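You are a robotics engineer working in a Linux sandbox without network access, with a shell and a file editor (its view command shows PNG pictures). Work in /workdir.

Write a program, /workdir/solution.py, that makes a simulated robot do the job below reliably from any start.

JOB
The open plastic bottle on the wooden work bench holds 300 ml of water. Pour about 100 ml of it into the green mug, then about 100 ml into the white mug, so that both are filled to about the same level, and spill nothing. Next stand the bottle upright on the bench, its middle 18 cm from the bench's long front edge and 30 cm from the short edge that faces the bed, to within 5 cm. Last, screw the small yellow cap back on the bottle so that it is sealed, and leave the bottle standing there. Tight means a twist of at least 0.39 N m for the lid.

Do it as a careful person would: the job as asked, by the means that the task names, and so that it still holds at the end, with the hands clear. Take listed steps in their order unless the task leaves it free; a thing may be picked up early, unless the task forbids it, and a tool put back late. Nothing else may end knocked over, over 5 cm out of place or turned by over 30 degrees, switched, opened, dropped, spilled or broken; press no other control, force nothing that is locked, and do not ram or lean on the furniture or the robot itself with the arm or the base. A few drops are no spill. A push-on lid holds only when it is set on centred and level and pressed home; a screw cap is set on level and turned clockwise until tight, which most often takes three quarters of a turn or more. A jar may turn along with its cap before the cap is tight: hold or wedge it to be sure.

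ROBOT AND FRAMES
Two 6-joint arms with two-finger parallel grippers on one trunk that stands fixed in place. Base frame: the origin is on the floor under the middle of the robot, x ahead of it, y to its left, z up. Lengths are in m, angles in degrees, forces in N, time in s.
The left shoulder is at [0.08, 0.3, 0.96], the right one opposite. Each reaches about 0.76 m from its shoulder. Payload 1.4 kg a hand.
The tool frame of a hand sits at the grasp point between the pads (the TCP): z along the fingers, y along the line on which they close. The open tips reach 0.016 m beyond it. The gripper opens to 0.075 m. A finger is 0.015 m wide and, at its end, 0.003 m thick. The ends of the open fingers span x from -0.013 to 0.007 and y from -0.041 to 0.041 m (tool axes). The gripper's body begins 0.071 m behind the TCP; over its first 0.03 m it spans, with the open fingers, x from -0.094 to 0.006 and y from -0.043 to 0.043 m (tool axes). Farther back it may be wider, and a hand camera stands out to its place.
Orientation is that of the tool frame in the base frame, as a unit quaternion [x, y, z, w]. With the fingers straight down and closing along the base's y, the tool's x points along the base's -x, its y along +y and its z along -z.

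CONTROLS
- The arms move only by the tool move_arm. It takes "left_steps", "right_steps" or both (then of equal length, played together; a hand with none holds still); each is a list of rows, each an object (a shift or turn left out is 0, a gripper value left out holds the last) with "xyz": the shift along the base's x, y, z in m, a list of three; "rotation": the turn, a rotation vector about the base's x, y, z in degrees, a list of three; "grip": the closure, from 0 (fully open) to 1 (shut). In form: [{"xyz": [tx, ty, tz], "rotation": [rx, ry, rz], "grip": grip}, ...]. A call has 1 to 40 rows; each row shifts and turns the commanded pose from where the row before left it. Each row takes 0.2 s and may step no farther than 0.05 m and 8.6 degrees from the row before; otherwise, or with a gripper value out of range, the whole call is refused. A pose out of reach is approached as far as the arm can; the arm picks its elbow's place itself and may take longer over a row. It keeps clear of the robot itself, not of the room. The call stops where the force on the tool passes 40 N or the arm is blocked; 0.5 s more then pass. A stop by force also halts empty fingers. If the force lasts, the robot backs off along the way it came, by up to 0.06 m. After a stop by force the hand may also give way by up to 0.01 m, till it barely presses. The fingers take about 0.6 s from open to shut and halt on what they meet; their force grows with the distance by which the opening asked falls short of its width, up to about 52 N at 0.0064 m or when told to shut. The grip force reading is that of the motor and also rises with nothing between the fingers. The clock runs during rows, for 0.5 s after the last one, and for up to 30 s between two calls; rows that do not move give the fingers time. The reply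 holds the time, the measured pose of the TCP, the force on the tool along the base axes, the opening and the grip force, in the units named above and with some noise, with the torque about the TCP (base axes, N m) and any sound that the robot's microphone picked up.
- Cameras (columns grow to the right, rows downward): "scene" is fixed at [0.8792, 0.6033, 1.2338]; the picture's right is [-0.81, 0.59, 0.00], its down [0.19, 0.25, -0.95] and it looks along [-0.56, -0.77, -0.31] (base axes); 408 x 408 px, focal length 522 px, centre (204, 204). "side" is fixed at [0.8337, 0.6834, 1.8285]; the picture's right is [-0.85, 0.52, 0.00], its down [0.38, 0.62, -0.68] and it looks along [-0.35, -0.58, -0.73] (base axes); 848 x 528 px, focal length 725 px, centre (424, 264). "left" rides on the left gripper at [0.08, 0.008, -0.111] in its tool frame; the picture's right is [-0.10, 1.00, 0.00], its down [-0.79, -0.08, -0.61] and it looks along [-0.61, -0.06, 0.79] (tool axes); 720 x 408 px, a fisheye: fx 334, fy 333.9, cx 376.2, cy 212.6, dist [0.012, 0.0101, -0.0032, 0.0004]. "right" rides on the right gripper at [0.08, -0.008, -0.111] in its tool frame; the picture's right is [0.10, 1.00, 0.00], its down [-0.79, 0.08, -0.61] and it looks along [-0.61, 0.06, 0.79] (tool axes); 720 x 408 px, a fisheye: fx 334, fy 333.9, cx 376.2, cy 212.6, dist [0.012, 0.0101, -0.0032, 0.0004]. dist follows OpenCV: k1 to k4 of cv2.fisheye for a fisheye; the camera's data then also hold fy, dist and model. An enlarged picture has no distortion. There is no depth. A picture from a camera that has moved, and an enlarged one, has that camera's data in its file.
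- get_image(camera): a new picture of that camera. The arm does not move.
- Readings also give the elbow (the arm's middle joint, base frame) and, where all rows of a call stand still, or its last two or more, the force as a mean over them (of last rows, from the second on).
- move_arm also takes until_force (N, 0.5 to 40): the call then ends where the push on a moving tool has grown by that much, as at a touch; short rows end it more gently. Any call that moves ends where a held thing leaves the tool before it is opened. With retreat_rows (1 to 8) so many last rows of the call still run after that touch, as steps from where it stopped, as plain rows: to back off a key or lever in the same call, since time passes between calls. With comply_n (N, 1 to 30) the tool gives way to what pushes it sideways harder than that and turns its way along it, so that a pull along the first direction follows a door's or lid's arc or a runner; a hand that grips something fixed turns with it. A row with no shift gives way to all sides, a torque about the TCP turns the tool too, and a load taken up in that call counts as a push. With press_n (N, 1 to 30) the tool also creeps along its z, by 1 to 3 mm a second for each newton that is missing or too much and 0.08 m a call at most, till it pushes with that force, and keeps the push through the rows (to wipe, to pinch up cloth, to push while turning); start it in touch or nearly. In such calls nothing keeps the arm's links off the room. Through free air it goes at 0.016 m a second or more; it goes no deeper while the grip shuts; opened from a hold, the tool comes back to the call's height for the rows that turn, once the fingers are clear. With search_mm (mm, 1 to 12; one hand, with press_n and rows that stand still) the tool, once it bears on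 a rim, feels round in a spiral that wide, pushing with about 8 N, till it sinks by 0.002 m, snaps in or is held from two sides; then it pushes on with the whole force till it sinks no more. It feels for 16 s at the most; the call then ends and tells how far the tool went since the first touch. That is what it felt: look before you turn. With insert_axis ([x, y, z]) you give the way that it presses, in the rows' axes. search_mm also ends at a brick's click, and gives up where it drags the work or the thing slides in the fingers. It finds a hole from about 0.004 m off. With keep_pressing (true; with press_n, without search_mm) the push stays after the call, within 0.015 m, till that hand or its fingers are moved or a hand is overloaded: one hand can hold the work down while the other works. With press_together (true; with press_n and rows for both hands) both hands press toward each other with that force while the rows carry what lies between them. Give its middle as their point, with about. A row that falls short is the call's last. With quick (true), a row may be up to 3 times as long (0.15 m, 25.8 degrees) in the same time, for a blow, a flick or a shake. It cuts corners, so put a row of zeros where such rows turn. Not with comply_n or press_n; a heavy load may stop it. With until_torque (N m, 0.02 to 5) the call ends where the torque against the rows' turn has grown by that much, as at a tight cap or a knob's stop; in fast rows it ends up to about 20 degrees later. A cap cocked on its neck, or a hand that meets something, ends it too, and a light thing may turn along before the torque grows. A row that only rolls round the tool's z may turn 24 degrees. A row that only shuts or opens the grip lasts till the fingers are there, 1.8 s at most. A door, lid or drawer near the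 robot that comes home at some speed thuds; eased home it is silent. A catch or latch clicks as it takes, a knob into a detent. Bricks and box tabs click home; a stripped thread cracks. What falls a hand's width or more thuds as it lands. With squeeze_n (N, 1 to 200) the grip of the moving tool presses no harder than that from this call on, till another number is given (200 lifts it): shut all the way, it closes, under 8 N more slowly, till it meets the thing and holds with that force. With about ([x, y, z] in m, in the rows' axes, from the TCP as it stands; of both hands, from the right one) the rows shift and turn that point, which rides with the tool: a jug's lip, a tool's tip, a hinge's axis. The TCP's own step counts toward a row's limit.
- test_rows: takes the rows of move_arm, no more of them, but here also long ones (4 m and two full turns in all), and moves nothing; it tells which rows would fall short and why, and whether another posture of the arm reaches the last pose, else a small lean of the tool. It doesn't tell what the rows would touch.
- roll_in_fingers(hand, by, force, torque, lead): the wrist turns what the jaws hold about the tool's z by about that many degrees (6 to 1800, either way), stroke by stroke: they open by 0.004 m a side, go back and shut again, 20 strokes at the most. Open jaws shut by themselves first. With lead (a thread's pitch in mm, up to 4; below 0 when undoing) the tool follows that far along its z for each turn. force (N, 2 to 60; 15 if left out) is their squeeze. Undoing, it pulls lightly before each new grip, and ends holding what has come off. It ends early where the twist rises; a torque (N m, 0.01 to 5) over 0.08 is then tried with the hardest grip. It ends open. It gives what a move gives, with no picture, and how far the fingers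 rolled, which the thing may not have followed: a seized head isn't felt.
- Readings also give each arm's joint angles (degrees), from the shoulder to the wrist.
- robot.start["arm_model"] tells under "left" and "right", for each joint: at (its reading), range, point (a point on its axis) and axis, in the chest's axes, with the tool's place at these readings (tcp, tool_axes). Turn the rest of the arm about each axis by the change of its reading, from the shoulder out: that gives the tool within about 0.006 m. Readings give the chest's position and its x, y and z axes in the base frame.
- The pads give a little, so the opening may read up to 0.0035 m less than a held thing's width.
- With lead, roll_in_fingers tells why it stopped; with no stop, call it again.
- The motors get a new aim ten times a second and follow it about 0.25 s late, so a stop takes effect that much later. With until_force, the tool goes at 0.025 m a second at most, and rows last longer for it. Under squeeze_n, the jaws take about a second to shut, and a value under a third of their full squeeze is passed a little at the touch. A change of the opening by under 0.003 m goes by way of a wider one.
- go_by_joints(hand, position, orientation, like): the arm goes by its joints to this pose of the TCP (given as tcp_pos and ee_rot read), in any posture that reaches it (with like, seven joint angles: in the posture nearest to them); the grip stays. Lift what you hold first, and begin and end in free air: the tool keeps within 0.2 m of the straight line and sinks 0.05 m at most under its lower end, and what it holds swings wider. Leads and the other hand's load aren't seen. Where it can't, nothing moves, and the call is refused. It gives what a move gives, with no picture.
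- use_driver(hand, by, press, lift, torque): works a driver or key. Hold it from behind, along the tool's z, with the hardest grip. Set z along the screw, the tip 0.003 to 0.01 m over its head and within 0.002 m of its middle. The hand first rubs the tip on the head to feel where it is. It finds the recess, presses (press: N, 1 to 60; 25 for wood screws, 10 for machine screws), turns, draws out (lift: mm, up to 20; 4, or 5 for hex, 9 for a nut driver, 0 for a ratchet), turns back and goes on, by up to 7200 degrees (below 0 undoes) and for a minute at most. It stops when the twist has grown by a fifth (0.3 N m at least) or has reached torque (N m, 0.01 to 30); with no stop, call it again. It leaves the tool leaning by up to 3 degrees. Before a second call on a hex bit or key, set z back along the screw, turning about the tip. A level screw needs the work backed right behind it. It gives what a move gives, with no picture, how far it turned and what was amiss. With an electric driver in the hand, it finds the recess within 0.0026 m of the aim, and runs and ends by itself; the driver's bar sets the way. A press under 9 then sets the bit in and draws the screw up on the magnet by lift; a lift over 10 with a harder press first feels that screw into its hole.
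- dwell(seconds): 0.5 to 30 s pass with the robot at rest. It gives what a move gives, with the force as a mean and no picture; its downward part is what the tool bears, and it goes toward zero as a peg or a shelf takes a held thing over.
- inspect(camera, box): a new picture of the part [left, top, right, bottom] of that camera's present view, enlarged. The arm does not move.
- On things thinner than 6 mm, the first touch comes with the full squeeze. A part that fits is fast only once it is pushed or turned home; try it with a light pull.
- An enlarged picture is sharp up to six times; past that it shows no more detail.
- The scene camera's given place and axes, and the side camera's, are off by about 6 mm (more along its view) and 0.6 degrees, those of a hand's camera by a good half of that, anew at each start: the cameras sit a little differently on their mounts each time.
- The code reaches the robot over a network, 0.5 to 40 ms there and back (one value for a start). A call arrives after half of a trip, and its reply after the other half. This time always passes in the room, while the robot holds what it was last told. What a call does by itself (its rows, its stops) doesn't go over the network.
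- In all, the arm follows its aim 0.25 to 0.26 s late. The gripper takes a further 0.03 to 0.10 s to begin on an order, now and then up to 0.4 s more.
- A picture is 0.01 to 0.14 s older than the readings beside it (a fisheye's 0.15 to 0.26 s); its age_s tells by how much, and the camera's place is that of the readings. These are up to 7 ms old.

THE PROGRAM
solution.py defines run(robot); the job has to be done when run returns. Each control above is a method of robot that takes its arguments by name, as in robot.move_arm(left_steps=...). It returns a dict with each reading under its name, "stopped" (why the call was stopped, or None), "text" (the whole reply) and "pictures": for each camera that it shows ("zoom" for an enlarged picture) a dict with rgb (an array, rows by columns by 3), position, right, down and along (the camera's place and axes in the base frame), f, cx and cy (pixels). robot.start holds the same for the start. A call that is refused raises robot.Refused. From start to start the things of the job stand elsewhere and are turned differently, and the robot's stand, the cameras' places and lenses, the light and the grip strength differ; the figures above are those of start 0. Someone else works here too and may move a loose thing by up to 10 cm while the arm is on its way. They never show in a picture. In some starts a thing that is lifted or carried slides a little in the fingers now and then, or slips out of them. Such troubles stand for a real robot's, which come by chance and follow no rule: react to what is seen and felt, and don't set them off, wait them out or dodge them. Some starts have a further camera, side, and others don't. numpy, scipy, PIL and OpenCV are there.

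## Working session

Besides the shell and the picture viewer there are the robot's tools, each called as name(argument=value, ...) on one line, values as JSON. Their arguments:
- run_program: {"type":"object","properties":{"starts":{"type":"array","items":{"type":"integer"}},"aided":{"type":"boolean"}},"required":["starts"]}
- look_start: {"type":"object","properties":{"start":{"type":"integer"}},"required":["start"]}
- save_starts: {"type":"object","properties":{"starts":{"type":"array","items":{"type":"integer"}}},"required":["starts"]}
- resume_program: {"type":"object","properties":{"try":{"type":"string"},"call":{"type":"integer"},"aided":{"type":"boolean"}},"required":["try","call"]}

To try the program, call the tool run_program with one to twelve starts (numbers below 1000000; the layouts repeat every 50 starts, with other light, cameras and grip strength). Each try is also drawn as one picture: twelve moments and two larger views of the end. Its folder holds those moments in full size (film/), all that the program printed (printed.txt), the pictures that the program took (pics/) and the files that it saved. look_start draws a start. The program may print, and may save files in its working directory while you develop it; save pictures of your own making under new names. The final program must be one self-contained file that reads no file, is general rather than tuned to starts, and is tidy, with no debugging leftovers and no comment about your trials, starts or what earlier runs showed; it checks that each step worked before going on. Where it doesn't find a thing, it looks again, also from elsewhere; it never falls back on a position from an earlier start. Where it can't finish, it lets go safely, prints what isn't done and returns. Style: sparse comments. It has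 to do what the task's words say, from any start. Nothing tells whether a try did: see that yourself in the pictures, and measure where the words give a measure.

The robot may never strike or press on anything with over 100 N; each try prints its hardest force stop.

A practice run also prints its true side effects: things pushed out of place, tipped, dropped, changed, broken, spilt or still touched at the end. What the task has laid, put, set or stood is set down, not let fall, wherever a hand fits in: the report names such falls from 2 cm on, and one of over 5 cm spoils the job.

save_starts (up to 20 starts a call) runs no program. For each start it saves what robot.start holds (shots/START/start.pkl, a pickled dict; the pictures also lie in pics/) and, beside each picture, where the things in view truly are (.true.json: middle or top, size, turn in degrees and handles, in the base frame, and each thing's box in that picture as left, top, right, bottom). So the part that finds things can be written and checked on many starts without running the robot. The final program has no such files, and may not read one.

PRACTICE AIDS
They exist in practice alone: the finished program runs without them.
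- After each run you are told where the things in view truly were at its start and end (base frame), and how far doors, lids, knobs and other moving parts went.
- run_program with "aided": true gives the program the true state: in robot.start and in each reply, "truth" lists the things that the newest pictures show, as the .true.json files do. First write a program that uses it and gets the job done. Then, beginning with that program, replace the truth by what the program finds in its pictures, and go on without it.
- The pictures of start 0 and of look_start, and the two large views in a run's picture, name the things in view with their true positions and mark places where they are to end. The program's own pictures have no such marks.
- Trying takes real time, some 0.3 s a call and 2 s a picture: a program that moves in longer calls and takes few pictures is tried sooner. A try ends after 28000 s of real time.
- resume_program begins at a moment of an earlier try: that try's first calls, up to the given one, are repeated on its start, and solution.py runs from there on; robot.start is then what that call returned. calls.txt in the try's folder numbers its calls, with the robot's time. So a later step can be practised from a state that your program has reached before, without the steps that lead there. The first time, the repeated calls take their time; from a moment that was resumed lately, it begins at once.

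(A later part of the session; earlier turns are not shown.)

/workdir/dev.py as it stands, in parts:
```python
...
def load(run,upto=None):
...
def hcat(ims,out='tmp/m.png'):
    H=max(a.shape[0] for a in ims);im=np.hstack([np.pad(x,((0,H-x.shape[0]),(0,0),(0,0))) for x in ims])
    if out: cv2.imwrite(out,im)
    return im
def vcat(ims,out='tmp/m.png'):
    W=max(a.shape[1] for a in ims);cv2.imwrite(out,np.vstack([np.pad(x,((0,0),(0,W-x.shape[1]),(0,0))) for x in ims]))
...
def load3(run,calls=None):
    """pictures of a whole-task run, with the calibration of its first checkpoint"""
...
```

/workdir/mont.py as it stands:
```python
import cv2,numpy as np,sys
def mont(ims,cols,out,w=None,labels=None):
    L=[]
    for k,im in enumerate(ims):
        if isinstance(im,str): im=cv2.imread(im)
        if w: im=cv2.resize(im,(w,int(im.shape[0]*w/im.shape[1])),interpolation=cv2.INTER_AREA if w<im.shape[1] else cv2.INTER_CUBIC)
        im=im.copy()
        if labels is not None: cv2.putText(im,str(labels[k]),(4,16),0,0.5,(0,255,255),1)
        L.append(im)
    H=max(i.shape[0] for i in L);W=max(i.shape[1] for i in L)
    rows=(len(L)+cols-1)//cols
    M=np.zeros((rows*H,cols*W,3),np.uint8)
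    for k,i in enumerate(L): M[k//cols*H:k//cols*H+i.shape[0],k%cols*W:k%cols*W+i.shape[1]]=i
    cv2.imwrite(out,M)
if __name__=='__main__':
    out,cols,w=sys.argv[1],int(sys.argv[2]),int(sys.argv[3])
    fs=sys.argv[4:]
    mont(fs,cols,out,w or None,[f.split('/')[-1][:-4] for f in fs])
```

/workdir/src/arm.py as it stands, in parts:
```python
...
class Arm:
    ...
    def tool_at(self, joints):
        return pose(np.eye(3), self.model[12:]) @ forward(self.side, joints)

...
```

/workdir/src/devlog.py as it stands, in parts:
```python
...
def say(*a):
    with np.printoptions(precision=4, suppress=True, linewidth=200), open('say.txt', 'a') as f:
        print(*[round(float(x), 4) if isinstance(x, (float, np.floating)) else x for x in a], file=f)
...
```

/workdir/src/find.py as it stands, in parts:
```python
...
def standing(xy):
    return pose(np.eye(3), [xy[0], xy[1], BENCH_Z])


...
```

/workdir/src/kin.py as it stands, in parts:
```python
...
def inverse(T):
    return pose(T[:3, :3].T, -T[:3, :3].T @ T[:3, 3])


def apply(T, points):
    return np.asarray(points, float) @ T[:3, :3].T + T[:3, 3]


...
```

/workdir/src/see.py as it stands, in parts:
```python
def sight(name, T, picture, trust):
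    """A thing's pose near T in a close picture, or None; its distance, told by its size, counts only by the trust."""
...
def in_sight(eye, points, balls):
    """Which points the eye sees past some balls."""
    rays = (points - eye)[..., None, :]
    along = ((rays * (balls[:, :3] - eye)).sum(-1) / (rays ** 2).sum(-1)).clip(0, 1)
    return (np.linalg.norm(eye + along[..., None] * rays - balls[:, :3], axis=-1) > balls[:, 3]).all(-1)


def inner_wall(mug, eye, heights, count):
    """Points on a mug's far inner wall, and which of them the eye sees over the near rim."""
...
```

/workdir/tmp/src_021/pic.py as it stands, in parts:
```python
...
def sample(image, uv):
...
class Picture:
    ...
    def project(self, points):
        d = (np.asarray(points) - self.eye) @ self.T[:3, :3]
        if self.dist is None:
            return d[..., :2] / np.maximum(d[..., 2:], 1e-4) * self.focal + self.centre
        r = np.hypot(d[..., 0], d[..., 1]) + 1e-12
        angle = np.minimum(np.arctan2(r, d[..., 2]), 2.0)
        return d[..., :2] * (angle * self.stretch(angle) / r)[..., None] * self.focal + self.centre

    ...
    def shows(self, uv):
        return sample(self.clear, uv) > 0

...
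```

```bash
cd /workdir; sed -n 331,610p src/task.py; cat src/devlog.py; cat dev.py
```

```text
        level = water_level(picture, self.mug, bottle_balls(self.arm.tool @ self.job.hold))
        say("  level", len(self.body.robot.log), self.body.reply["time"], self.tilt, math.degrees(math.acos((self.arm.tool @ self.job.hold)[2, 2])), level and (level - MUG_FLOOR) * ML_PER_METRE, picture.steps.max(), getattr(self, "miss", 0), truth(self.body, "water bottle"))  #DEV
        if level is None:
            return None
        self.job.poured[self.name] = (level - MUG_FLOOR) * ML_PER_METRE
        self.job.weigh_in()
        return self.job.poured[self.name]

    def tilt_for(self, volume):
        """About the tilt at which the flow ends with so much in this mug."""
        elsewhere = sum(poured for name, poured in self.job.poured.items() if name != self.name)
        return FIRST_DROP + (elsewhere + volume) / ML_PER_DEGREE

    def trickle(self, portion):
        """Tip on slowly until the water that is under way will make up the portion."""
        job, history = self.job, []
        for count in range(80):
            if self.volume() is not None:
                history.append((self.body.reply["time"], job.poured[self.name]))
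            flow = np.clip(np.polyfit(*zip(*history[-4:]), 1)[0], 0, 15) if len(history) > 2 else 4.0
            missing = portion - job.poured[self.name]
            if missing < 0.6 * flow - 3:
                return
            if self.tilt > self.tilt_for(portion) + (3.5 if len(history) > 2 else 1.5):
                print(f"The water's level does not show well in the {self.name}; going by the bottle's tilt.")
                job.poured[self.name] = portion
                return
            if count % 4 == 3 and missing > 25:
                job.check_hold()
            self.tip(self.tilt + np.clip((missing - 3 * flow) / 110, 0.13, 0.5), 0.3)

    def run(self, portion):
        job = self.job
        try:
            self.volume()
            for tilt in (55, 73):
                self.tip(tilt, 0.5)
                job.check_hold()
                self.volume()
            resume = self.tilt_for(job.poured[self.name]) - 1.0
            for _ in range(3):
                self.tip(resume, 0.12)
                self.trickle(portion)
                resume = self.tilt - 0.3
                self.tip(self.tilt - 9, 0.8)
                self.body.wait(1.0)
                self.volume()
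                if job.poured[self.name] > portion - 8:
                    print(f"The {self.name} holds about {job.poured[self.name]:.0f} ml.")
                    return
            raise Trouble(f"the {self.name} is still short of water")
        finally:
            self.tip(0, 0.5)


class Closing:
    """One hand holds the standing bottle, while the other fetches the cap, seats it and screws it tight."""

    def __init__(self, job):
        self.job, self.body, self.scene, self.planner = job, job.body, job.scene, job.planner
        self.holder = self.capper = None
        self.cap_hold = self.taken_from = self.cap_on = None
        self.tight = False

    def run(self):
        self.job.place_bottle()
        if not self.tight:
            if self.cap_on is not None:
                self.return_to_cap()
            else:
                if self.cap_hold is None:
                    self.fetch_cap()
                self.body.robot.checkpoint("seat", self.job)  #DEV
                self.seat_cap()
            self.screw_cap()
            self.back_off()
        self.job.look_again("bottle")
        self.job.place_bottle()

    def pull_cap(self):
        """Draw a cap that lies too far off to be gripped nearer."""
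        body = self.body
        arm, start, end = first(self.planner.cap_pulls(), "the cap is out of reach")
        body.set_grip(arm, 0, squeeze_n=10)
        self.job.travel(arm, body.route(arm, arm.joints_for(raised(start, 0.04))))
        body.descend(arm, start)
        say("pull", len(body.robot.log), truth(body, "lid"))  #DEV
        with body.pressing(arm, 3.5):
            body.move(arm, body.trace(arm, straight(start, end)), 0.1)
        body.line(arm, raised(arm.tool, 0.04), 0.2, 0.01)
        say("pulled", truth(body, "lid"))  #DEV
        body.go_home(arm)
        body.set_grip(arm, 0.075)
        self.job.look_again("cap")

    def hold_bottle(self, arm, grip):
        self.job.grip_bottle(arm, grip)
        self.holder = arm

    def fetch_cap(self):
        body = self.body
        for _ in range(3):
            if not any(self.planner.cap_grips(arm) for arm in self.job.arms):
                self.pull_cap()
        arm, (grip, *_), holding = first(self.planner.capping(self.scene.place["bottle"]), "the cap is out of reach")
        self.hold_bottle(body.other(arm), holding)
        body.set_grip(arm, 0.055)
        self.job.travel(arm, body.route(arm, arm.joints_for(backed_off(grip, 0.01, 0.05))))
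        cap = standing(self.scene.place["cap"])
        cap = sight("cap", cap, body.steady_close_up(arm, apply(cap, 0.006 * UP), 0.04), 0.5)
        if cap is None:
            raise Missing("cap")
        grips = [cap_grip(cap[:3, 3], yaw_of(grip), dip) for dip in np.linspace(dip_of(grip), math.radians(35), 6)]
        grip = next((grip for grip in grips if is_bent(arm.joints_for(raised(grip, -0.008)))), grips[-1])
        body.descend(arm, raised(grip, -0.001))
        say("descend", pose_difference(arm.tool, grip) * [57, 57, 57, 1000, 1000, 1000], np.degrees(arm.q))  #DEV
        body.set_grip(arm, 0, squeeze_n=45)
        self.capper, self.taken_from = arm, grip
        self.cap_hold = inverse(arm.tool) @ turned(cap, yaw_of(grip))
        self.cap_hold[1, 3] = 0
        say("cap", arm.side, arm.opening, self.cap_hold[:3, 3], math.degrees(dip_of(grip)), truth(body, "lid"))  #DEV
        del self.scene.place["cap"]
        arm.held = np.array([[*apply(self.cap_hold, 0.006 * UP), CAP_RADIUS]])
        body.line(arm, backed_off(grip, 0.005, 0.03), 0.3, 0.01)
        self.check_cap_held()

    def check_cap_held(self):
        arm = self.capper
        if self.cap_hold is not None and not 0.026 < arm.opening < 0.035:
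            self.scene.place["cap"] = arm.tool[:2, 3]
            self.capper, self.cap_hold, arm.held = None, None, NOTHING
            raise Missing("cap")

    def lay_cap_down(self):
        body, arm = self.body, self.capper
        if self.cap_hold is not None:
            body.go(arm, arm.joints_for(backed_off(self.taken_from, 0.01, 0.05)))
            body.descend(arm, raised(self.taken_from, -0.003))
            body.set_grip(arm, 0.055)
            self.scene.place["cap"] = (arm.tool @ self.cap_hold)[:2, 3]
            self.cap_hold, arm.held = None, NOTHING

    def neck_picture(self, bottle):
        return self.body.steady_close_up(self.capper, apply(bottle, 0.209 * UP), 0.034)

    def seat_cap(self):
        """Press the cap lightly on the neck and circle, so that it finds its way over the rim."""
        body, arm, xy = self.body, self.capper, self.scene.place["bottle"]
        yaws = self.planner.stroke(arm, xy, dip_of(inverse(self.cap_hold)), self.holder.joints)
        yaw = first(yaws[len(yaws) // 2:], "there is no room at the bottle's neck")
        bottle = standing(xy)

        def over_neck(ahead, aside, height):
            return turned(bottle, yaw) @ pose(np.eye(3), [ahead, aside, BOTTLE_HEIGHT + height]) @ inverse(self.cap_hold)

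        body.go(arm, arm.joints_for(over_neck(0, 0, 0.035)))
        for ahead in (0.0, 0.003, -0.003, 0.0):
            for height, within in ((0.012, 0.004), (0.003, 0.0012)):
                self.check_cap_held()
                bottle = sight("ring", bottle, self.neck_picture(bottle), 0.8)
                if bottle is None:
                    raise Trouble("the bottle's neck does not show")
                body.line(arm, over_neck(ahead, 0, height), 0.15, within)
            say("hover", (arm.tool @ self.cap_hold)[:3, 3], truth(body, "lid"), truth(body, "water bottle"))  #DEV
            share = np.linspace(0, 1, 40)
            spiral = circle_points(0.01 * np.minimum(share / 0.85, (1 - share) / 0.15), -0.002, 34 * share)
            with body.pressing(arm, 2.5):
                body.move(arm, body.trace(arm, [over_neck(ahead, 0, -0.002)]), 0.1)
                say("press", (arm.tool @ self.cap_hold)[:3, 3], truth(body, "lid"), truth(body, "water bottle"))  #DEV
                body.play(arm, [over_neck(*point) for point in spiral + [ahead, 0, 0]])
                self.check_cap_held()
                picture, cap = self.neck_picture(bottle), arm.tool @ self.cap_hold
            seen = [sight("ring", bottle, picture, 0.0), sight("cap", cap, picture, 0.0)]
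            ring, cap = [expected if T is None else T for T, expected in zip(seen, (bottle, cap))]
            say("seat", ahead, ring[2, 3] + BOTTLE_HEIGHT - cap[2, 3], cap[:3, 3], truth(body, "lid"), truth(body, "water bottle"))  #DEV
            if cap[2, 3] < ring[2, 3] + BOTTLE_HEIGHT - 0.0045:
                self.cap_on, self.cap_hold, arm.held = np.r_[(ring + cap)[:2, 3] / 2, ring[2, 3] + CAP_SEAT], None, NOTHING
                return
            body.line(arm, over_neck(0, 0, 0.02), 0.15, 0.01)
        raise Trouble("the cap does not go onto the neck")

    def return_to_cap(self):
        """Take hold again of a bottle on which the cap sits already."""
        body, xy = self.body, self.scene.place["bottle"]
        ways = [(len(yaws), (arm, grip, yaws[0])) for arm in self.job.arms
                for grip, yaws in self.planner.holding_grips(body.other(arm), xy, SCREWING_DIP)]
        arm, grip, yaw = first(best_first(ways), "there is no room to turn the cap")
        self.hold_bottle(body.other(arm), grip)
        self.capper, self.cap_on[:2] = arm, self.scene.place["bottle"]
        body.go(arm, arm.joints_for(raised(cap_grip(self.cap_on, yaw, SCREWING_DIP), 0.04)))

    def twist(self):
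        """The torque on the cap, as the mean of what the two wrists read about the bottle's axis."""
        about = [arm.torque[2] + np.cross(arm.tool[:3, 3] - self.cap_on, arm.force)[2] for arm in (self.capper, self.holder)]
        self.about = np.array(about)  #DEV
        return (about[0] - about[1]) / 2

    def grip_cap_on_neck(self, yaw):
        body, arm = self.body, self.capper
        body.relax(arm)
        body.set_grip(arm, CAP_OPENING)
        swing = np.linspace([yaw_of(arm.tool), dip_of(arm.tool)], [yaw, SCREWING_DIP], 12)
        body.move(arm, body.trace(arm, [cap_grip(self.cap_on, *angles) for angles in swing]), 0.7)
        bottle = pose(np.eye(3), self.cap_on - CAP_SEAT * UP)
        picture = self.neck_picture(bottle)
        bottle = sight("ring", bottle, picture, 0.1)
        if bottle is not None:
            self.cap_on = apply(bottle, CAP_SEAT * UP)
        body.settle(arm, cap_grip(self.cap_on, yaw, SCREWING_DIP), 0.0015)
        body.set_grip(arm, 0, squeeze_n=80)
        say("  regrip", self.cap_on, arm.opening, arm.squeeze, truth(body, "lid"))  #DEV
        if not 0.0275 < arm.opening < 0.035:
            if sight("cap", pose(np.eye(3), self.cap_on), picture, 0.0) is None:
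                self.scene.place["cap"], self.cap_on = self.cap_on[:2], None
                raise Missing("cap")
            raise Trouble("the fingers have missed the cap")

    def screw_cap(self):
        """Turn the cap clockwise stroke by stroke, in smaller steps once it resists."""
        body, arm = self.body, self.capper
        yaws = self.planner.stroke(arm, self.cap_on[:2], SCREWING_DIP, self.holder.joints)
        if len(yaws) < 4:
            raise Trouble("there is no room to turn the cap")
        spare = max(len(yaws) - 15, 0) // 2
        begin, end, firm_steps = yaws[spare], yaws[-1 - spare], 0
        for stroke in range(math.ceil(math.radians(720) / (begin - end))):
            self.grip_cap_on_neck(begin)
            yaw = begin
            while yaw > end + 0.01:
                yaw = max(yaw - (0.2 if self.twist() < 0.22 and yaw < begin else 0.05), end)
                body.move(arm, body.trace(arm, [cap_grip(self.cap_on - 0.003 * UP, yaw, SCREWING_DIP)]), 0.8)
                say("  turn", stroke, round(math.degrees(begin - yaw)), self.twist(), self.about, arm.opening, truth(body, "lid"), truth(body, "water bottle"))  #DEV
                firm_steps += self.twist() > FIRM
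                if self.twist() > TIGHT or firm_steps > 7:
                    print(f"The cap is tight, at a twist of about {self.twist():.2f} N m.")
                    self.tight = True
                    return
        raise Trouble("the cap does not get tight")

    def back_off(self):
        """Free both hands; a cap that is still held goes back to where it was."""
        with suppress(Missing):
            self.check_cap_held()
        self.lay_cap_down()
        if self.capper:
            arm = self.capper
            self.body.relax(arm)
            self.body.set_grip(arm, CAP_OPENING)
            self.capper = None
            self.body.line(arm, backed_off(arm.tool, 0.01, 0.04), 0.3, 0.01)
            self.body.go_home(arm)
        if self.holder:
            arm, self.holder = self.holder, None
            self.job.let_go(arm)


def run(robot):
    robot = Logged(robot)  #DEV
    job = Job(robot)
    steps = [("find the things", job.survey),
             ("pour into the green mug", job.fill, "green mug"),
             ("pour into the white mug", job.fill, "white mug"),
             ("stand the bottle at its place", job.place_bottle),
             ("screw the cap on", job.closing.run)]
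    steps = [s for k, s in enumerate(steps) if k not in SKIP]  #DEV
    try:
        while steps:
            job.persist(*steps[0][1:])
            steps.pop(0)
            robot.checkpoint(f"step{5 - len(SKIP) - len(steps)}", job)  #DEV
        print(f"The bottle stands {100 * np.linalg.norm(job.scene.place['bottle'] - job.scene.goal):.1f} cm from its place.")
    except Trouble as error:
        print(f"Giving up: {error}. Not done: {', '.join(step[0] for step in steps)}.")
        job.give_up()
    finally:  #DEV
        robot.save()  #DEV

import pickle
class Logged:
    def __init__(self, robot):
        self._r = robot; self.log = []; self.start = robot.start; self.Refused = robot.Refused
        self.log.append(('start', {}, self._strip(robot.start)))
    def _strip(self, o):
        d = {k: v for k, v in o.items() if k != 'pictures'}
        d['pictures'] = {c: {a: b for a, b in p.items() if a != 'rgb'} for c, p in o.get('pictures', {}).items()}
        return d
    def __getattr__(self, name):
        f = getattr(self._r, name)
        def g(**kw):
            try:
                o = f(**kw)
            except self._r.Refused as e:
                self.log.append((name, kw, {'refused': str(e)})); raise
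            self.log.append((name, kw, self._strip(o)))
            return o
        return g
    def note(self, **kw):
        self.log[-1][2].setdefault('notes', {}).update(kw)
    def save(self):
        pickle.dump(self.log, open('log.pkl', 'wb'))
    def checkpoint(self, name, obj):
        import io, zlib
        _module()
        class P(pickle.Pickler):
            def persistent_id(_, o):
                if o is self: return 'robot'
                if isinstance(o, np.ndarray) and o.size > 200000 and o.dtype == np.uint8: return o.shape
        f = io.BytesIO(); P(f).dump(obj)
        open(f'ck_{name}_{len(self.log) - 1}.pkl', 'wb').write(zlib.compress(f.getvalue()))
def _module():
    import sys, types
    m = types.ModuleType('<run_path>'); m.__dict__.update(globals()); sys.modules['<run_path>'] = m
def restore(data, robot):
    import io, zlib
    _module()
    class U(pickle.Unpickler):
        def persistent_load(_, k): return robot if k == 'robot' else np.zeros(k, np.uint8)
    return U(io.BytesIO(zlib.decompress(data))).load()
def say(*a):
    with np.printoptions(precision=4, suppress=True, linewidth=200), open('say.txt', 'a') as f:
        print(*[round(float(x), 4) if isinstance(x, (float, np.floating)) else x for x in a], file=f)
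def truth(body, name):
    for x in body.reply.get('truth', []):
        if x['name'] == name: return f"<{x['centre']} {x['tilt']} {x['yaw']:.0f}>"
    return ''

def note_state(body, **kw):
    body.robot.note(state={a: (x.load, x.held, x.play.copy()) for a, x in body.arms.items()}, place=dict(body.scene.place), **kw)

SKIP = ()
import sys,glob,pickle,os,time
os.environ.setdefault('OPENBLAS_NUM_THREADS','1')
for f in ['kin','arm','pic','find','plan','ways','see','task']:
    if os.path.exists(f'/workdir/src/{f}.py'): exec(compile(open(f'/workdir/src/{f}.py').read(),f'/workdir/src/{f}.py','exec'))
from mont import mont
np.set_printoptions(precision=3,suppress=True,linewidth=170)
rad=np.radians;deg=np.degrees
def rgb(f): return cv2.cvtColor(cv2.imread(f),cv2.COLOR_BGR2RGB)
def bgr(p): return cv2.cvtColor(p.rgb.round().astype(np.uint8),cv2.COLOR_RGB2BGR)
def load(run,upto=None):
    L=pickle.load(open(run+'/log.pkl','rb'));s=L[0][2]
    files=sorted((f for f in glob.glob(run+'/pics/*.png') if '/000_' not in f),key=lambda f:int(os.path.basename(f).split('_')[0]))
    arms={a:Arm(a,s) for a in SIDES};P=[];n=0;truth={}
    for k,(name,kw,o) in enumerate(L):
        if 'left_tcp_pos' in o:
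            for a in SIDES: arms[a].read(o)
        if len(P)<2:
          for x in o.get('truth',[]):
            key={'water bottle':'bottle','lid':'cap','front of the bench':'bench'}.get(x['name'])
            if x['name']=='mug': key='green' if x['centre'][1]>0 else 'white'
            if key:
                x=dict(x)
                if x['name']=='mug': x['xy']=np.array(x['centre'][:2])-0.019*np.array([math.cos(rad(x['yaw'])),math.sin(rad(x['yaw']))])
                elif key!='bench': x['xy']=np.array(x['centre'][:2])
                truth.setdefault(key,x)
        if name in('get_image','inspect') and 'refused' not in o:
            a=kw['camera'];d=dict(list(o['pictures'].values())[0]);d['rgb']=rgb(files[n]);n+=1
            if a in SIDES:
                p=Picture(d,arms[a],arms[OTHER[a]]);p.call=k;p.truth=o.get('truth');p.file=files[n-1];p.notes=o.get('notes',{});P.append(p)
                if len(P)==upto: break
    return arms,P,truth,L
def circle(c,r,n=60):
    t=np.linspace(0,2*np.pi,n);return np.array(c)+r*np.c_[np.cos(t),np.sin(t),0*t]
def draw(im,p,X,col=(0,0,255),k=1):
    cv2.polylines(im,[np.clip(((p.project(X)+.5)*k-.5)*16,-1e5,1e5).round().astype(np.int32)],False,col,1,cv2.LINE_AA,4)
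def rect(p,T,rs,zs,ppm=4000,grid=0.01):
    """picture rectified on the tangent-silhouette surface of a solid of revolution with pose T"""
    e=apply(inverse(T),p.eye);D=math.hypot(*e[:2]);t=np.r_[e[:2]/D,0];s=np.cross(UP,t)
    r,z=np.meshgrid(np.arange(rs[0],rs[1],1/ppm),np.arange(zs[1],zs[0],-1/ppm))
    X=(r*np.sqrt(1-(r/D)**2))[...,None]*s+(r*r/D)[...,None]*t+z[...,None]*UP
    im=sample(bgr(p),p.project(apply(T,X))).copy()
    im=(255*(im/np.percentile(im,99.5)).clip(0,1)**0.9).astype(np.uint8)
    for zz in np.arange(math.ceil(zs[0]/grid)*grid,zs[1],grid):
        y=int(round((zs[1]-zz)*ppm));cv2.line(im,(0,y),(14,y),(0,255,255));cv2.line(im,(im.shape[1]-14,y),(im.shape[1],y),(0,255,255));cv2.putText(im,f'{zz*1000:.0f}',(15,y+4),0,0.4,(0,255,255))
    for rr in np.arange(math.ceil(rs[0]/grid)*grid,rs[1],grid):
        x=int(round((rr-rs[0])*ppm));cv2.line(im,(x,0),(x,10),(0,255,255));cv2.line(im,(x,im.shape[0]-10),(x,im.shape[0]),(0,255,255));cv2.putText(im,f'{rr*1000:.0f}',(x-8,24),0,0.35,(0,255,255))
    return im
SL=np.array([12,12,8,8,5,5,2,2,2])/1000
def calibrate(arms,P,n=18):
    Q=P[:n];S=Scene(arms);S.learn_wood(Q);S.find_yaw(Q);S.calibrate(Q,np.geomspace(0.06,0.003,12));S.find_edges(Q);S.score={}
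    for k in THINGS: S.place[k],S.score[k]=S.search(k,Q)
    S.calibrate(Q,SL)
    for p in P[n:]: p.T=p.arm.camera(p)[0]
    return S
def br(im,g=1.0):
    if not isinstance(im,np.ndarray): im=bgr(im)
    return (255*(im/np.percentile(im,99.7)).clip(0,1)**g).astype(np.uint8)
def plane(p,T,o,u,v,us,vs,ppm,grid=0.01,g=0.7):
    a,b=np.meshgrid(np.arange(*us,1/ppm),np.arange(*vs,1/ppm))
    im=br(sample(bgr(p),p.project(apply(T,np.array(o)+a[...,None]*np.array(u)+b[...,None]*np.array(v)))),g)
    for y in np.arange(math.ceil(vs[0]/grid)*grid,vs[1],grid):
        Y=int(round((y-vs[0])*ppm));cv2.putText(im,f'{y*1000:.0f}',(0,Y+4),0,0.35,(0,255,255))
        for x in np.arange(math.ceil(us[0]/grid)*grid,us[1],grid):
            X=int(round((x-us[0])*ppm));cv2.circle(im,(X,Y),1,(0,255,255),-1);cv2.putText(im,f'{x*1000:.0f}',(X-10,10),0,0.33,(0,255,255))
    return im
def hcat(ims,out='tmp/m.png'):
    H=max(a.shape[0] for a in ims);im=np.hstack([np.pad(x,((0,H-x.shape[0]),(0,0),(0,0))) for x in ims])
    if out: cv2.imwrite(out,im)
    return im
def vcat(ims,out='tmp/m.png'):
    W=max(a.shape[1] for a in ims);cv2.imwrite(out,np.vstack([np.pad(x,((0,0),(0,W-x.shape[1]),(0,0))) for x in ims]))
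KEY={'green mug':'green','white mug':'white','bottle':'bottle','cap':'cap'}
def overlay(p,name,T,slack=0,k=2,im=None):
    if im is None: im=cv2.resize(br(p,0.8),None,fx=k,fy=k,interpolation=cv2.INTER_CUBIC)
    for X,N,c in contours(name,T,p):
        o,w,seen,fits=p.match(X,N,c,slack)
        for a,b,ww,se,f in zip(p.project(X),p.project(X+N*o[:,None]),w,seen,fits):
            P2=lambda a:tuple(np.clip(((a+.5)*k-.5)*16,-1e6,1e6).round().astype(int))
            cv2.circle(im,P2(a),20,(0,255,0) if f else (0,0,255) if se else (255,0,0),-1,cv2.LINE_AA,4)
            if ww>0 and not f: cv2.line(im,P2(a),P2(b),(0,255,255),1,cv2.LINE_AA,4)
    return im
def ck(f):
    exec(open('/workdir/src/devlog.py').read(),globals());return restore(open(f,'rb').read(),None)
def load2(run,arms):
    """pictures of a resumed run"""
    L=pickle.load(open(run+'/log.pkl','rb'));P=[];n=0
    files=sorted((f for f in glob.glob(run+'/pics/*.png') if '/000_' not in f),key=lambda f:int(os.path.basename(f).split('_')[0]))
    files=files[len(files)-sum(x[0] in('get_image','inspect') and 'refused' not in x[2] for x in L):]
    for k,(name,kw,o) in enumerate(L):
        if 'left_tcp_pos' in o:
            for a in SIDES: arms[a].read(o)
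        if name in('get_image','inspect') and 'refused' not in o:
            a=kw['camera'];d=dict(list(o['pictures'].values())[0]);d['rgb']=rgb(files[n]);n+=1
            p=Picture(d,arms[a],arms[OTHER[a]]);p.call=k;p.file=files[n-1];P.append(p)
    return P,L
def load3(run,calls=None):
    """pictures of a whole-task run, with the calibration of its first checkpoint"""
    job=ck(sorted(glob.glob(run+'/ck_step1_*'))[0]);arms=job.body.arms
    L=pickle.load(open(run+'/log.pkl','rb'));P={};n=0
    files=sorted((f for f in glob.glob(run+'/pics/*.png') if '/000_' not in f),key=lambda f:int(os.path.basename(f).split('_')[0]))
    for k,(name,kw,o) in enumerate(L):
        if 'left_tcp_pos' in o and name in('move_arm','dwell','start'):
            for a in SIDES: arms[a].read(o)
        for a,st in o.get('notes',{}).get('state',{}).items(): arms[a].load,arms[a].held,arms[a].play=st
        if name in('get_image','inspect') and 'refused' not in o:
            P[k]=None
    ks=list(P);files=dict(zip(ks,files[len(files)-len(ks):]));P={}
    for k,(name,kw,o) in enumerate(L):
        if 'left_tcp_pos' in o and name in('move_arm','dwell','start'):
            for a in SIDES: arms[a].read(o)
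        for a,st in o.get('notes',{}).get('state',{}).items(): arms[a].load,arms[a].held,arms[a].play=st
        if k in files and (calls is None or (calls(k,name,kw) if callable(calls) else k in calls)):
            a=kw['camera'];d=dict(list(o['pictures'].values())[0]);d['rgb']=rgb(files[k])
            p=Picture(d,arms[a],arms[OTHER[a]],o.get('notes',{}).get('depth',math.inf));p.call=k;p.file=files[k];p.truth=o.get('truth');p.notes=o.get('notes',{});P[k]=p
    return job,P,L
```

```bash
cd /workdir; ls runs | tail -12; grep -E "level|fill|TROUBLE" runs/023*213*/say.txt | cut -c1-150
```

```text
022_start38
022_start45
023_start202
023_start207
023_start211
023_start213
023_start219
023_start224
023_start229
023_start236
023_start245
023_start248
fill green mug right [130. -45.]
  level 68 89.3 0.0 1.2231 None 0.0005 0 <[0.528, 0.038, 0.876] 1 0>
  level 71 95.1 55 54.6158 None 0.001 [-0.0035  0.0011  0.001 ] <[0.525, 0.044, 0.861] 55 14>
  level 74 97.3 73 72.5249 None 0.0011 [-0.0028  0.0013 -0.0073] <[0.532, 0.036, 0.864] 72 25>
  level 76 100.3 81.3 81.2214 None 0.0002 [ 0.0002  0.0002 -0.0014] <[0.53, 0.035, 0.867] 81 32>
  level 78 101.2 81.8 81.2919 None 0.0013 [ 0.      0.0003 -0.0016] <[0.53, 0.035, 0.867] 81 32>
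  level 80 102.0 82.3 82.0721 None 0.0021 [ 0.0001  0.001  -0.0009] <[0.53, 0.034, 0.868] 82 33>
  level 82 102.8 82.8 82.5527 None 0.0004 [-0.0006  0.0008 -0.0015] <[0.531, 0.035, 0.869] 82 33>
  level 85 103.8 83.3 83.158 None 0.0005 [-0.0006  0.001  -0.0012] <[0.531, 0.034, 0.869] 83 34>
  level 87 104.6 83.8 83.7323 None 0.0009 [ 0.0003  0.0005 -0.0007] <[0.53, 0.035, 0.87] 84 34>
  level 89 105.4 84.3 84.2889 None 0.0013 [ 0.0002  0.0005 -0.0004] <[0.53, 0.035, 0.87] 84 35>
  level 91 106.2 84.8 84.9196 None 0.0003 [ 0.0002  0.0008 -0.0001] <[0.53, 0.034, 0.871] 85 35>
  level 94 107.1 85.3 84.9494 26.1561 0.0154 [ 0.0003  0.0007 -0.0005] <[0.53, 0.035, 0.871] 85 35>
  level 96 107.9 85.8 85.6575 27.273 0.0193 [-0.0002  0.0006 -0.0009] <[0.53, 0.035, 0.872] 86 36>
  level 98 108.7 86.3 86.1505 29.9134 0.0178 [-0.0006  0.0007 -0.0011] <[0.531, 0.034, 0.873] 86 36>
  level 100 109.5 86.8 86.6395 41.6541 0.0197 [-0.0002  0.0006 -0.0009] <[0.531, 0.035, 0.873] 87 37>
  level 103 110.5 87.1629 87.1202 51.0873 0.0285 [-0.0009  0.0014 -0.0008] <[0.531, 0.034, 0.874] 87 37>
  level 105 111.3 87.343 87.1193 63.2516 0.0283 [-0.0009  0.0014 -0.001 ] <[0.531, 0.034, 0.874] 87 37>
  level 107 112.1 87.473 87.2107 70.902 0.0308 [-0.0006  0.001  -0.0009] <[0.531, 0.034, 0.874] 87 37>
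  level 109 112.9 87.603 87.5559 74.0783 0.0341 [-0.0001  0.0013 -0.0002] <[0.531, 0.034, 0.873] 88 38>
  level 112 113.9 87.733 87.6244 85.9268 0.0293 [-0.0003  0.0015 -0.0002] <[0.531, 0.034, 0.873] 88 38>
  level 114 114.7 87.863 87.6273 86.3334 0.0342 [-0.0003  0.0015 -0.0003] <[0.531, 0.034, 0.873] 88 38>
  level 116 115.5 87.993 87.6274 92.2357 0.037 [-0.0003  0.0016 -0.0004] <[0.531, 0.034, 0.873] 88 38>
  level 118 116.3 88.123 87.927 97.1228 0.0271 [0.0005 0.0011 0.0003] <[0.53, 0.034, 0.874] 88 38>
  level 120 117.1 88.253 88.0007 97.365 0.0327 [0.0003 0.0012 0.0002] <[0.53, 0.034, 0.874] 88 38>
  level 122 117.9 88.383 87.9979 110.1503 0.0278 [0.0003 0.0012 0.0001] <[0.53, 0.034, 0.874] 88 38>
  level 125 120.4 79.383 79.8438 103.6633 0.0466 [ 0.0056 -0.0034  0.0008] <[0.526, 0.04, 0.864] 80 32>
fill white mug left [240.  45.]
  level 189 204.0 0.0 0.2917 None 0.0013 0 <[0.581, -0.093, 0.894] 1 -154>
  level 192 210.4 55 54.196 None 0.0009 [-0.0027 -0.0028 -0.0107] <[0.578, -0.1, 0.876] 55 -168>
  level 195 212.6 73 72.3968 None 0.0008 [-0.0015 -0.     -0.002 ] <[0.583, -0.092, 0.861] 74 174>
  level 197 218.6 86.2363 85.5255 None 0.0016 [-0.0019 -0.0016 -0.0017] <[0.584, -0.089, 0.874] 87 156>
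  level 199 219.4 86.7363 85.9586 None 0.0022 [-0.0012 -0.0005 -0.0014] <[0.583, -0.09, 0.874] 87 155>
  level 201 220.2 87.2363 86.5508 None 0.0013 [-0.001  -0.0009 -0.0009] <[0.583, -0.09, 0.875] 88 154>
  level 203 221.0 87.7363 87.0982 None 0.0009 [-0.0008 -0.0012 -0.0002] <[0.583, -0.09, 0.875] 88 154>
  level 206 222.0 88.2363 87.7767 None 0.0014 [-0.0009 -0.0016 -0.0005] <[0.582, -0.089, 0.875] 89 152>
  level 208 222.8 88.7363 88.3785 None 0.0016 [-0.0005 -0.001  -0.0009] <[0.582, -0.09, 0.877] 90 151>
  level 210 223.6 89.2363 88.9384 None 0.0025 [-0.0007 -0.001  -0.0011] <[0.582, -0.09, 0.878] 90 151>
  level 212 224.4 89.7363 89.4647 None 0.0095 [-0.0013 -0.001  -0.0022] <[0.583, -0.09, 0.879] 91 149>
  level 215 225.4 90.2363 89.5289 None 0.0105 [-0.0015 -0.001  -0.0019] <[0.583, -0.09, 0.879] 91 149>
  level 217 226.2 90.7363 90.3162 None 0.0097 [-0.0005 -0.0004 -0.0017] <[0.582, -0.091, 0.88] 92 148>
  level 219 227.0 91.2363 91.0052 None 0.0058 [-0.0012  0.0004 -0.003 ] <[0.582, -0.092, 0.883] 92 147>
  level 221 227.8 91.7363 91.2695 None 0.0144 [-0.0022  0.0005 -0.0028] <[0.583, -0.092, 0.884] 93 147>
  level 224 228.8 92.2363 91.8822 None 0.0072 [-0.0012  0.0006 -0.0023] <[0.583, -0.092, 0.884] 93 146>
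  level 226 229.6 92.7363 92.5194 None 0.0038 [-0.0021  0.0005 -0.0028] <[0.583, -0.092, 0.886] 94 145>
  level 228 230.3 93.2363 92.8899 None 0.0058 [-0.0019  0.0006 -0.0022] <[0.582, -0.092, 0.886] 94 144>
  level 230 231.1 93.7363 93.5015 None 0.0079 [-0.0018  0.0008 -0.0027] <[0.583, -0.092, 0.888] 95 143>
  level 233 233.6 84.7363 85.5514 103.9358 0.0199 [0.0025 0.0061 0.0062] <[0.58, -0.097, 0.868] 86 156>
TROUBLE 287 306.8 the bottle does not show where it was
```

```bash
cd /workdir; grep -E "level|fill|TROUBLE" runs/023*236*/say.txt | cut -c1-150; cat tmp/v1.py
```

```text
TROUBLE 36 56.3 the white mug does not show where it was
fill green mug right [110. -45.]
  level 87 120.5 0.0 0.5698 None 0.0007 0 <[0.439, 0.134, 0.887] 0 0>
  level 90 127.8 55 54.3795 None 0.0012 [-0.0016  0.0023 -0.0058] <[0.435, 0.145, 0.865] 55 8>
  level 93 130.6 73 72.5118 None 0.0023 [-0.0002  0.0003 -0.0025] <[0.439, 0.135, 0.855] 73 14>
  level 95 135.9 81.3 80.9473 None 0.0024 [-0.0014  0.0015 -0.0008] <[0.44, 0.132, 0.863] 81 17>
  level 97 136.7 81.8 80.962 None 0.0021 [-0.0015  0.0014 -0.0014] <[0.44, 0.133, 0.863] 81 17>
  level 99 137.6 82.3 81.6397 None 0.0022 [-0.0011  0.0009 -0.001 ] <[0.44, 0.133, 0.864] 82 17>
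  level 101 138.4 82.8 82.6703 None 0.0035 [-0.001   0.001  -0.0002] <[0.44, 0.133, 0.865] 83 18>
  level 104 139.4 83.3 83.1907 None 0.0024 [-0.0011  0.0011 -0.0011] <[0.44, 0.133, 0.867] 84 18>
  level 106 140.3 83.8 83.1277 None 0.002 [-0.001   0.0008 -0.0019] <[0.44, 0.133, 0.867] 84 18>
  level 108 141.1 84.3 84.0325 None 0.002 [-0.0012  0.0009 -0.0019] <[0.44, 0.133, 0.868] 85 19>
  level 110 141.9 84.8 84.4492 22.5512 0.023 [-0.002   0.0011 -0.001 ] <[0.441, 0.133, 0.868] 85 18>
  level 113 142.9 85.3 84.8205 22.8059 0.0336 [ 0.0006  0.0011 -0.0008] <[0.439, 0.133, 0.868] 85 19>
  level 115 144.0 85.8 85.4716 31.8959 0.0402 [0.0001 0.0007 0.    ] <[0.439, 0.133, 0.868] 86 19>
  level 117 144.9 86.296 85.8251 44.789 0.0599 [0.0007 0.0012 0.0001] <[0.439, 0.133, 0.868] 86 19>
  level 119 145.8 86.5948 85.7308 49.6757 0.0646 [ 0.0003  0.0006 -0.0016] <[0.439, 0.133, 0.869] 86 19>
  level 122 146.7 86.7868 86.3777 53.3 0.0754 [-0.0003  0.0011 -0.0006] <[0.44, 0.133, 0.87] 87 19>
  level 124 147.5 87.002 86.6587 65.1518 0.0726 [-0.0007  0.0002 -0.002 ] <[0.44, 0.134, 0.871] 87 19>
  level 126 148.3 87.132 86.6758 71.3503 0.066 [-0.0005  0.0002 -0.0017] <[0.44, 0.134, 0.871] 87 20>
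  level 128 149.2 87.262 87.0855 79.1275 0.0662 [-0.0002  0.0007  0.    ] <[0.44, 0.133, 0.87] 88 20>
  level 130 149.9 87.392 87.0609 77.9936 0.088 [-0.      0.0004 -0.0002] <[0.44, 0.133, 0.87] 88 20>
  level 132 150.7 87.522 87.064 85.3735 0.0729 [-0.      0.0004 -0.0002] <[0.439, 0.133, 0.87] 88 20>
  level 134 151.5 87.652 87.0838 92.2702 0.0797 [ 0.      0.0003 -0.0001] <[0.439, 0.134, 0.87] 88 20>
  level 136 152.2 87.782 87.557 92.9826 0.0798 [0.0005 0.0004 0.0003] <[0.439, 0.133, 0.87] 88 20>
  level 138 153.1 87.912 87.6007 99.6894 0.0614 [0.0004 0.0004 0.0001] <[0.439, 0.133, 0.87] 88 20>
  level 141 156.0 78.912 79.7486 98.6072 0.0787 [ 0.0002 -0.0024  0.0065] <[0.439, 0.135, 0.854] 80 17>
fill white mug right [ 80. -45.]
  level 173 194.8 0.0 1.6075 None 0.0122 0 <[0.592, -0.318, 0.895] 2 -29>
  level 176 201.3 55 54.3353 None 0.0148 [ 0.0011  0.0021 -0.0058] <[0.594, -0.312, 0.872] 54 -23>
  level 179 203.5 73 72.3245 None 0.0135 [ 0.0007  0.0018 -0.0026] <[0.593, -0.324, 0.862] 72 -17>
  level 181 208.6 85.9956 85.3929 170.0338 0.0173 [ 0.0017  0.0008 -0.0008] <[0.592, -0.325, 0.876] 85 -12>
  level 184 211.1 76.9956 76.9917 170.6261 0.0162 [ 0.0035 -0.0058  0.0067] <[0.59, -0.317, 0.857] 76 -14>
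import sys;sys.path.insert(0,'/workdir')
from dev import *
def pics(run):
    L=pickle.load(open(run+'/log.pkl','rb'))
    files=sorted((f for f in glob.glob(run+'/pics/*.png') if '/000_' not in f),key=lambda f:int(os.path.basename(f).split('_')[0]))
    ks=[k for k,x in enumerate(L) if x[0] in('get_image','inspect') and 'refused' not in x[2]]
    return dict(zip(ks,files[len(files)-len(ks):]))
if __name__=='__main__':
    run=sys.argv[1];F=pics(run);H=int(sys.argv[2]);ims=[]
    for k in sys.argv[3:]:
        k=max(j for j in F if j<=int(k));im=br(cv2.imread(F[k]),0.8);im=cv2.resize(im,None,fx=H/im.shape[0],fy=H/im.shape[0],interpolation=cv2.INTER_AREA)
        cv2.putText(im,str(k),(3,14),0,0.5,(0,255,255));ims.append(im)
    rows=[[]]
    for im in ims:
        if sum(x.shape[1] for x in rows[-1])+im.shape[1]>1400: rows.append([])
        rows[-1].append(im)
    vcat([hcat(r,None) for r in rows])
```

```bash
cd /workdir; python3 tmp/v1.py runs/023_start213 340 122 125 195 221 230 233; cp tmp/m.png tmp/m1.png; python3 tmp/v1.py runs/023_start236 340 141 173 181 184; python3 -c "
import cv2,numpy as np
a=cv2.imread('tmp/m1.png');b=cv2.imread('tmp/m.png');W=max(a.shape[1],b.shape[1])
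cv2.imwrite('tmp/m.png',np.vstack([np.pad(x,((0,0),(0,W-x.shape[1]),(0,0))) for x in (a,b)]))"
```

```text
(no output)
```

View /workdir/tmp/m.png

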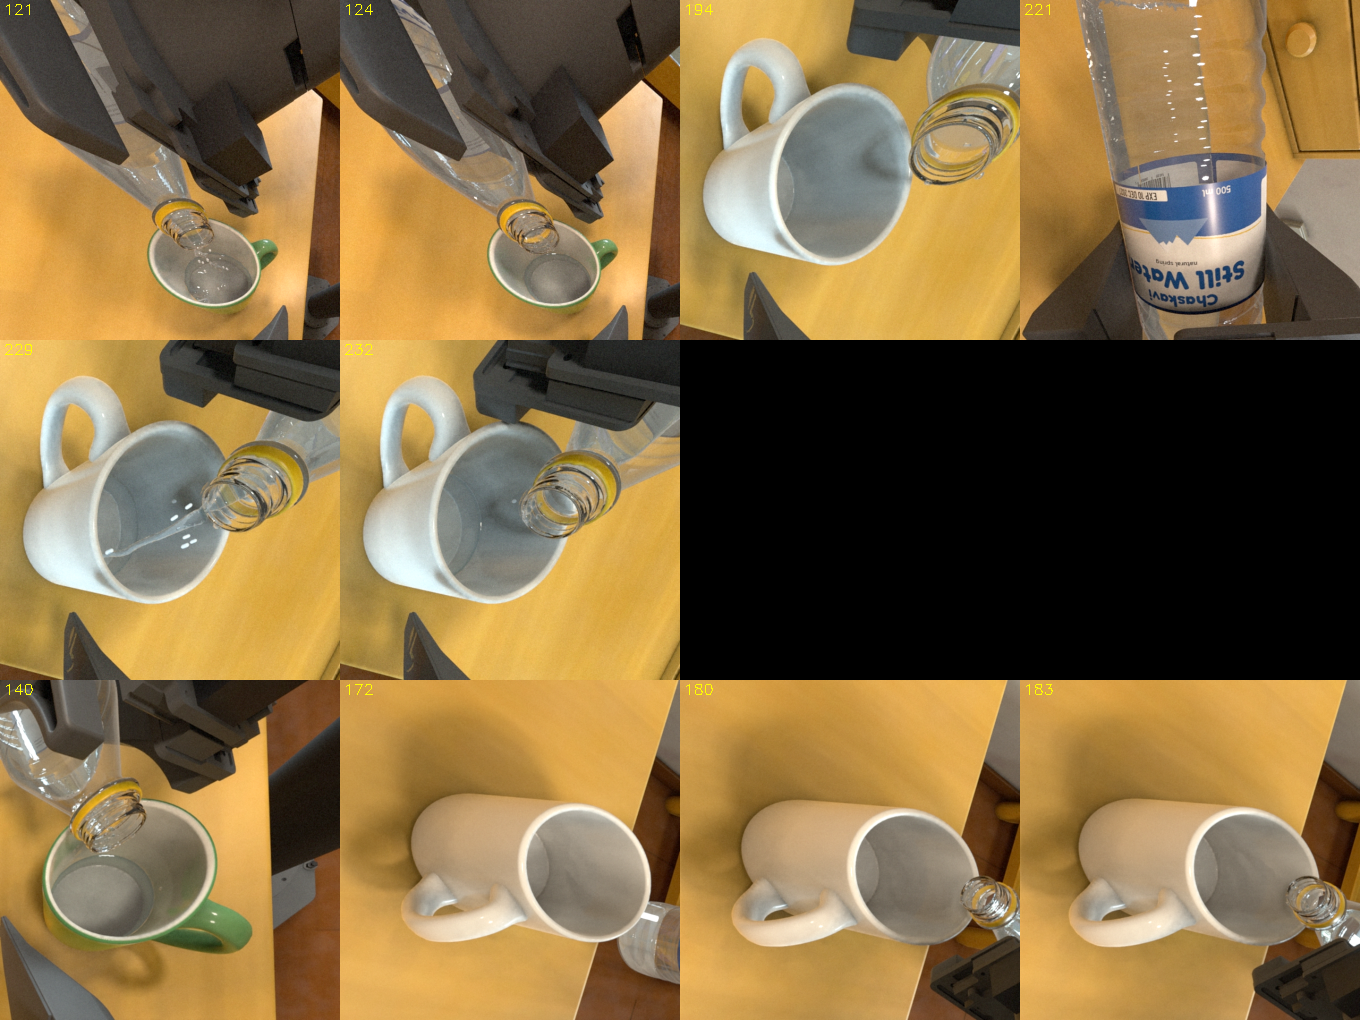

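```bash
cd /workdir; cat > tmp/w1.py <<'EOF'
import sys;sys.path.insert(0,'/workdir')
import dev,re
from dev import *
dev.say=lambda *a:0
# cache unwrapped mug walls for all pours of some runs
def pours(run):
    out=[]
    for l in open(run+'/say.txt'):
        w=l.split()
        if w[0]=='fill': out.append((' '.join(w[1:3]),w[3],[]))
        if w[0]=='level': out[-1][2].append((int(w[1])-1,float(w[2]),float(w[3]),None if w[5]=='None' else float(w[5])))
    return out
heights=np.arange(0.004,0.075,0.0004)
for run in sys.argv[1:]:
    PS=pours(run);calls={r[0] for p in PS for r in p[2]}
    if not calls: continue
    job,P,L=load3(run,calls);dev.say=lambda *a:0
    res=[]
    for name,side,rows in PS:
        if not rows: continue
        mug=standing(P[rows[0][0]].notes['place'][name]);R=[]
        for k,t,tilt,v in rows:
            p=P[k];m=sight(name,mug,p,1.0)
            if m is None: print('lost',run,k);continue
            mug=m
            wall,seen=inner_wall(mug,p.eye,heights[:,None],120);uv=p.project(wall)
            o=p.other;held=p.other_held;tool=o.tool_at(p.other_q+o.model[:6])
            balls=np.c_[apply(tool,held[:,:3]),held[:,3]]
            seen=seen&p.shows(uv)&in_sight(p.eye,wall,balls)
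            R.append(dict(k=k,t=t,tilt=tilt,v=v,rgb=sample(p.smooth,uv).astype(np.float16),seen=seen,eye=apply(inverse(mug),p.eye)))
        res.append((name,side,R))
    pickle.dump(res,open('tmp/wall_'+os.path.basename(run)+'.pkl','wb'));print(run,[(n,len(R)) for n,s,R in res],flush=True)
EOF
(python3 tmp/w1.py runs/023_start2{02,07,11,13,19} &  python3 tmp/w1.py runs/023_start2{24,29,36,45,48}; wait)
```

```text
runs/023_start202 [('green mug', 26), ('white mug', 30)]
runs/023_start224 [('green mug', 25), ('white mug', 30)]
runs/023_start207 [('green mug', 28), ('white mug', 31)]
runs/023_start229 [('green mug', 28), ('white mug', 31)]
runs/023_start236 [('green mug', 25), ('white mug', 5)]
runs/023_start211 [('green mug', 28), ('white mug', 30)]
runs/023_start213 [('green mug', 26), ('white mug', 20)]
runs/023_start245 [('green mug', 11), ('green mug', 25), ('white mug', 31)]
runs/023_start248 [('green mug', 25), ('white mug', 1)]
runs/023_start219 [('green mug', 28), ('white mug', 29)]
```

```bash
cd /workdir; cat > tmp/w2.py <<'EOF'
import sys;sys.path.insert(0,'/workdir')
from dev import *
rows=[]
for run,i,idx in [('213',1,[5,11,13,15,17,18,19]),('213',0,[5,11,14,17,20,24,25]),('202',1,[5,11,14,17,22,28,29]),('236',1,[0,1,3,4])]:
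    name,side,R=pickle.load(open(f'tmp/wall_023_start{run}.pkl','rb'))[i]
    base=np.log(R[3 if len(R)>5 else 2]['rgb'].astype(np.float32)+4)
    a=[];b=[]
    for j in idx:
        d=np.log(R[j]['rgb'].astype(np.float32)+4)-base
        d=cv2.GaussianBlur(d,(0,0),1.5)
        d-=np.median(d[R[j]['seen']],axis=0)
        im=(128+d*600).clip(0,255).astype(np.uint8)[::-1,:,::-1]*R[j]['seen'][::-1,:,None]
        im=np.ascontiguousarray(im);cv2.putText(im,f"{R[j]['tilt']:.1f} {R[j]['v'] or 0:.0f}",(0,12),0,0.4,(0,255,255))
        c=(128+(d@[1,0,-1])*2000).clip(0,255).astype(np.uint8)[::-1]*R[j]['seen'][::-1]
        a+= [im,np.dstack([c]*3)[:,::2]]
    rows.append(hcat(a,None))
vcat(rows)
EOF
python3 tmp/w2.py
```

```text
(no output)
```

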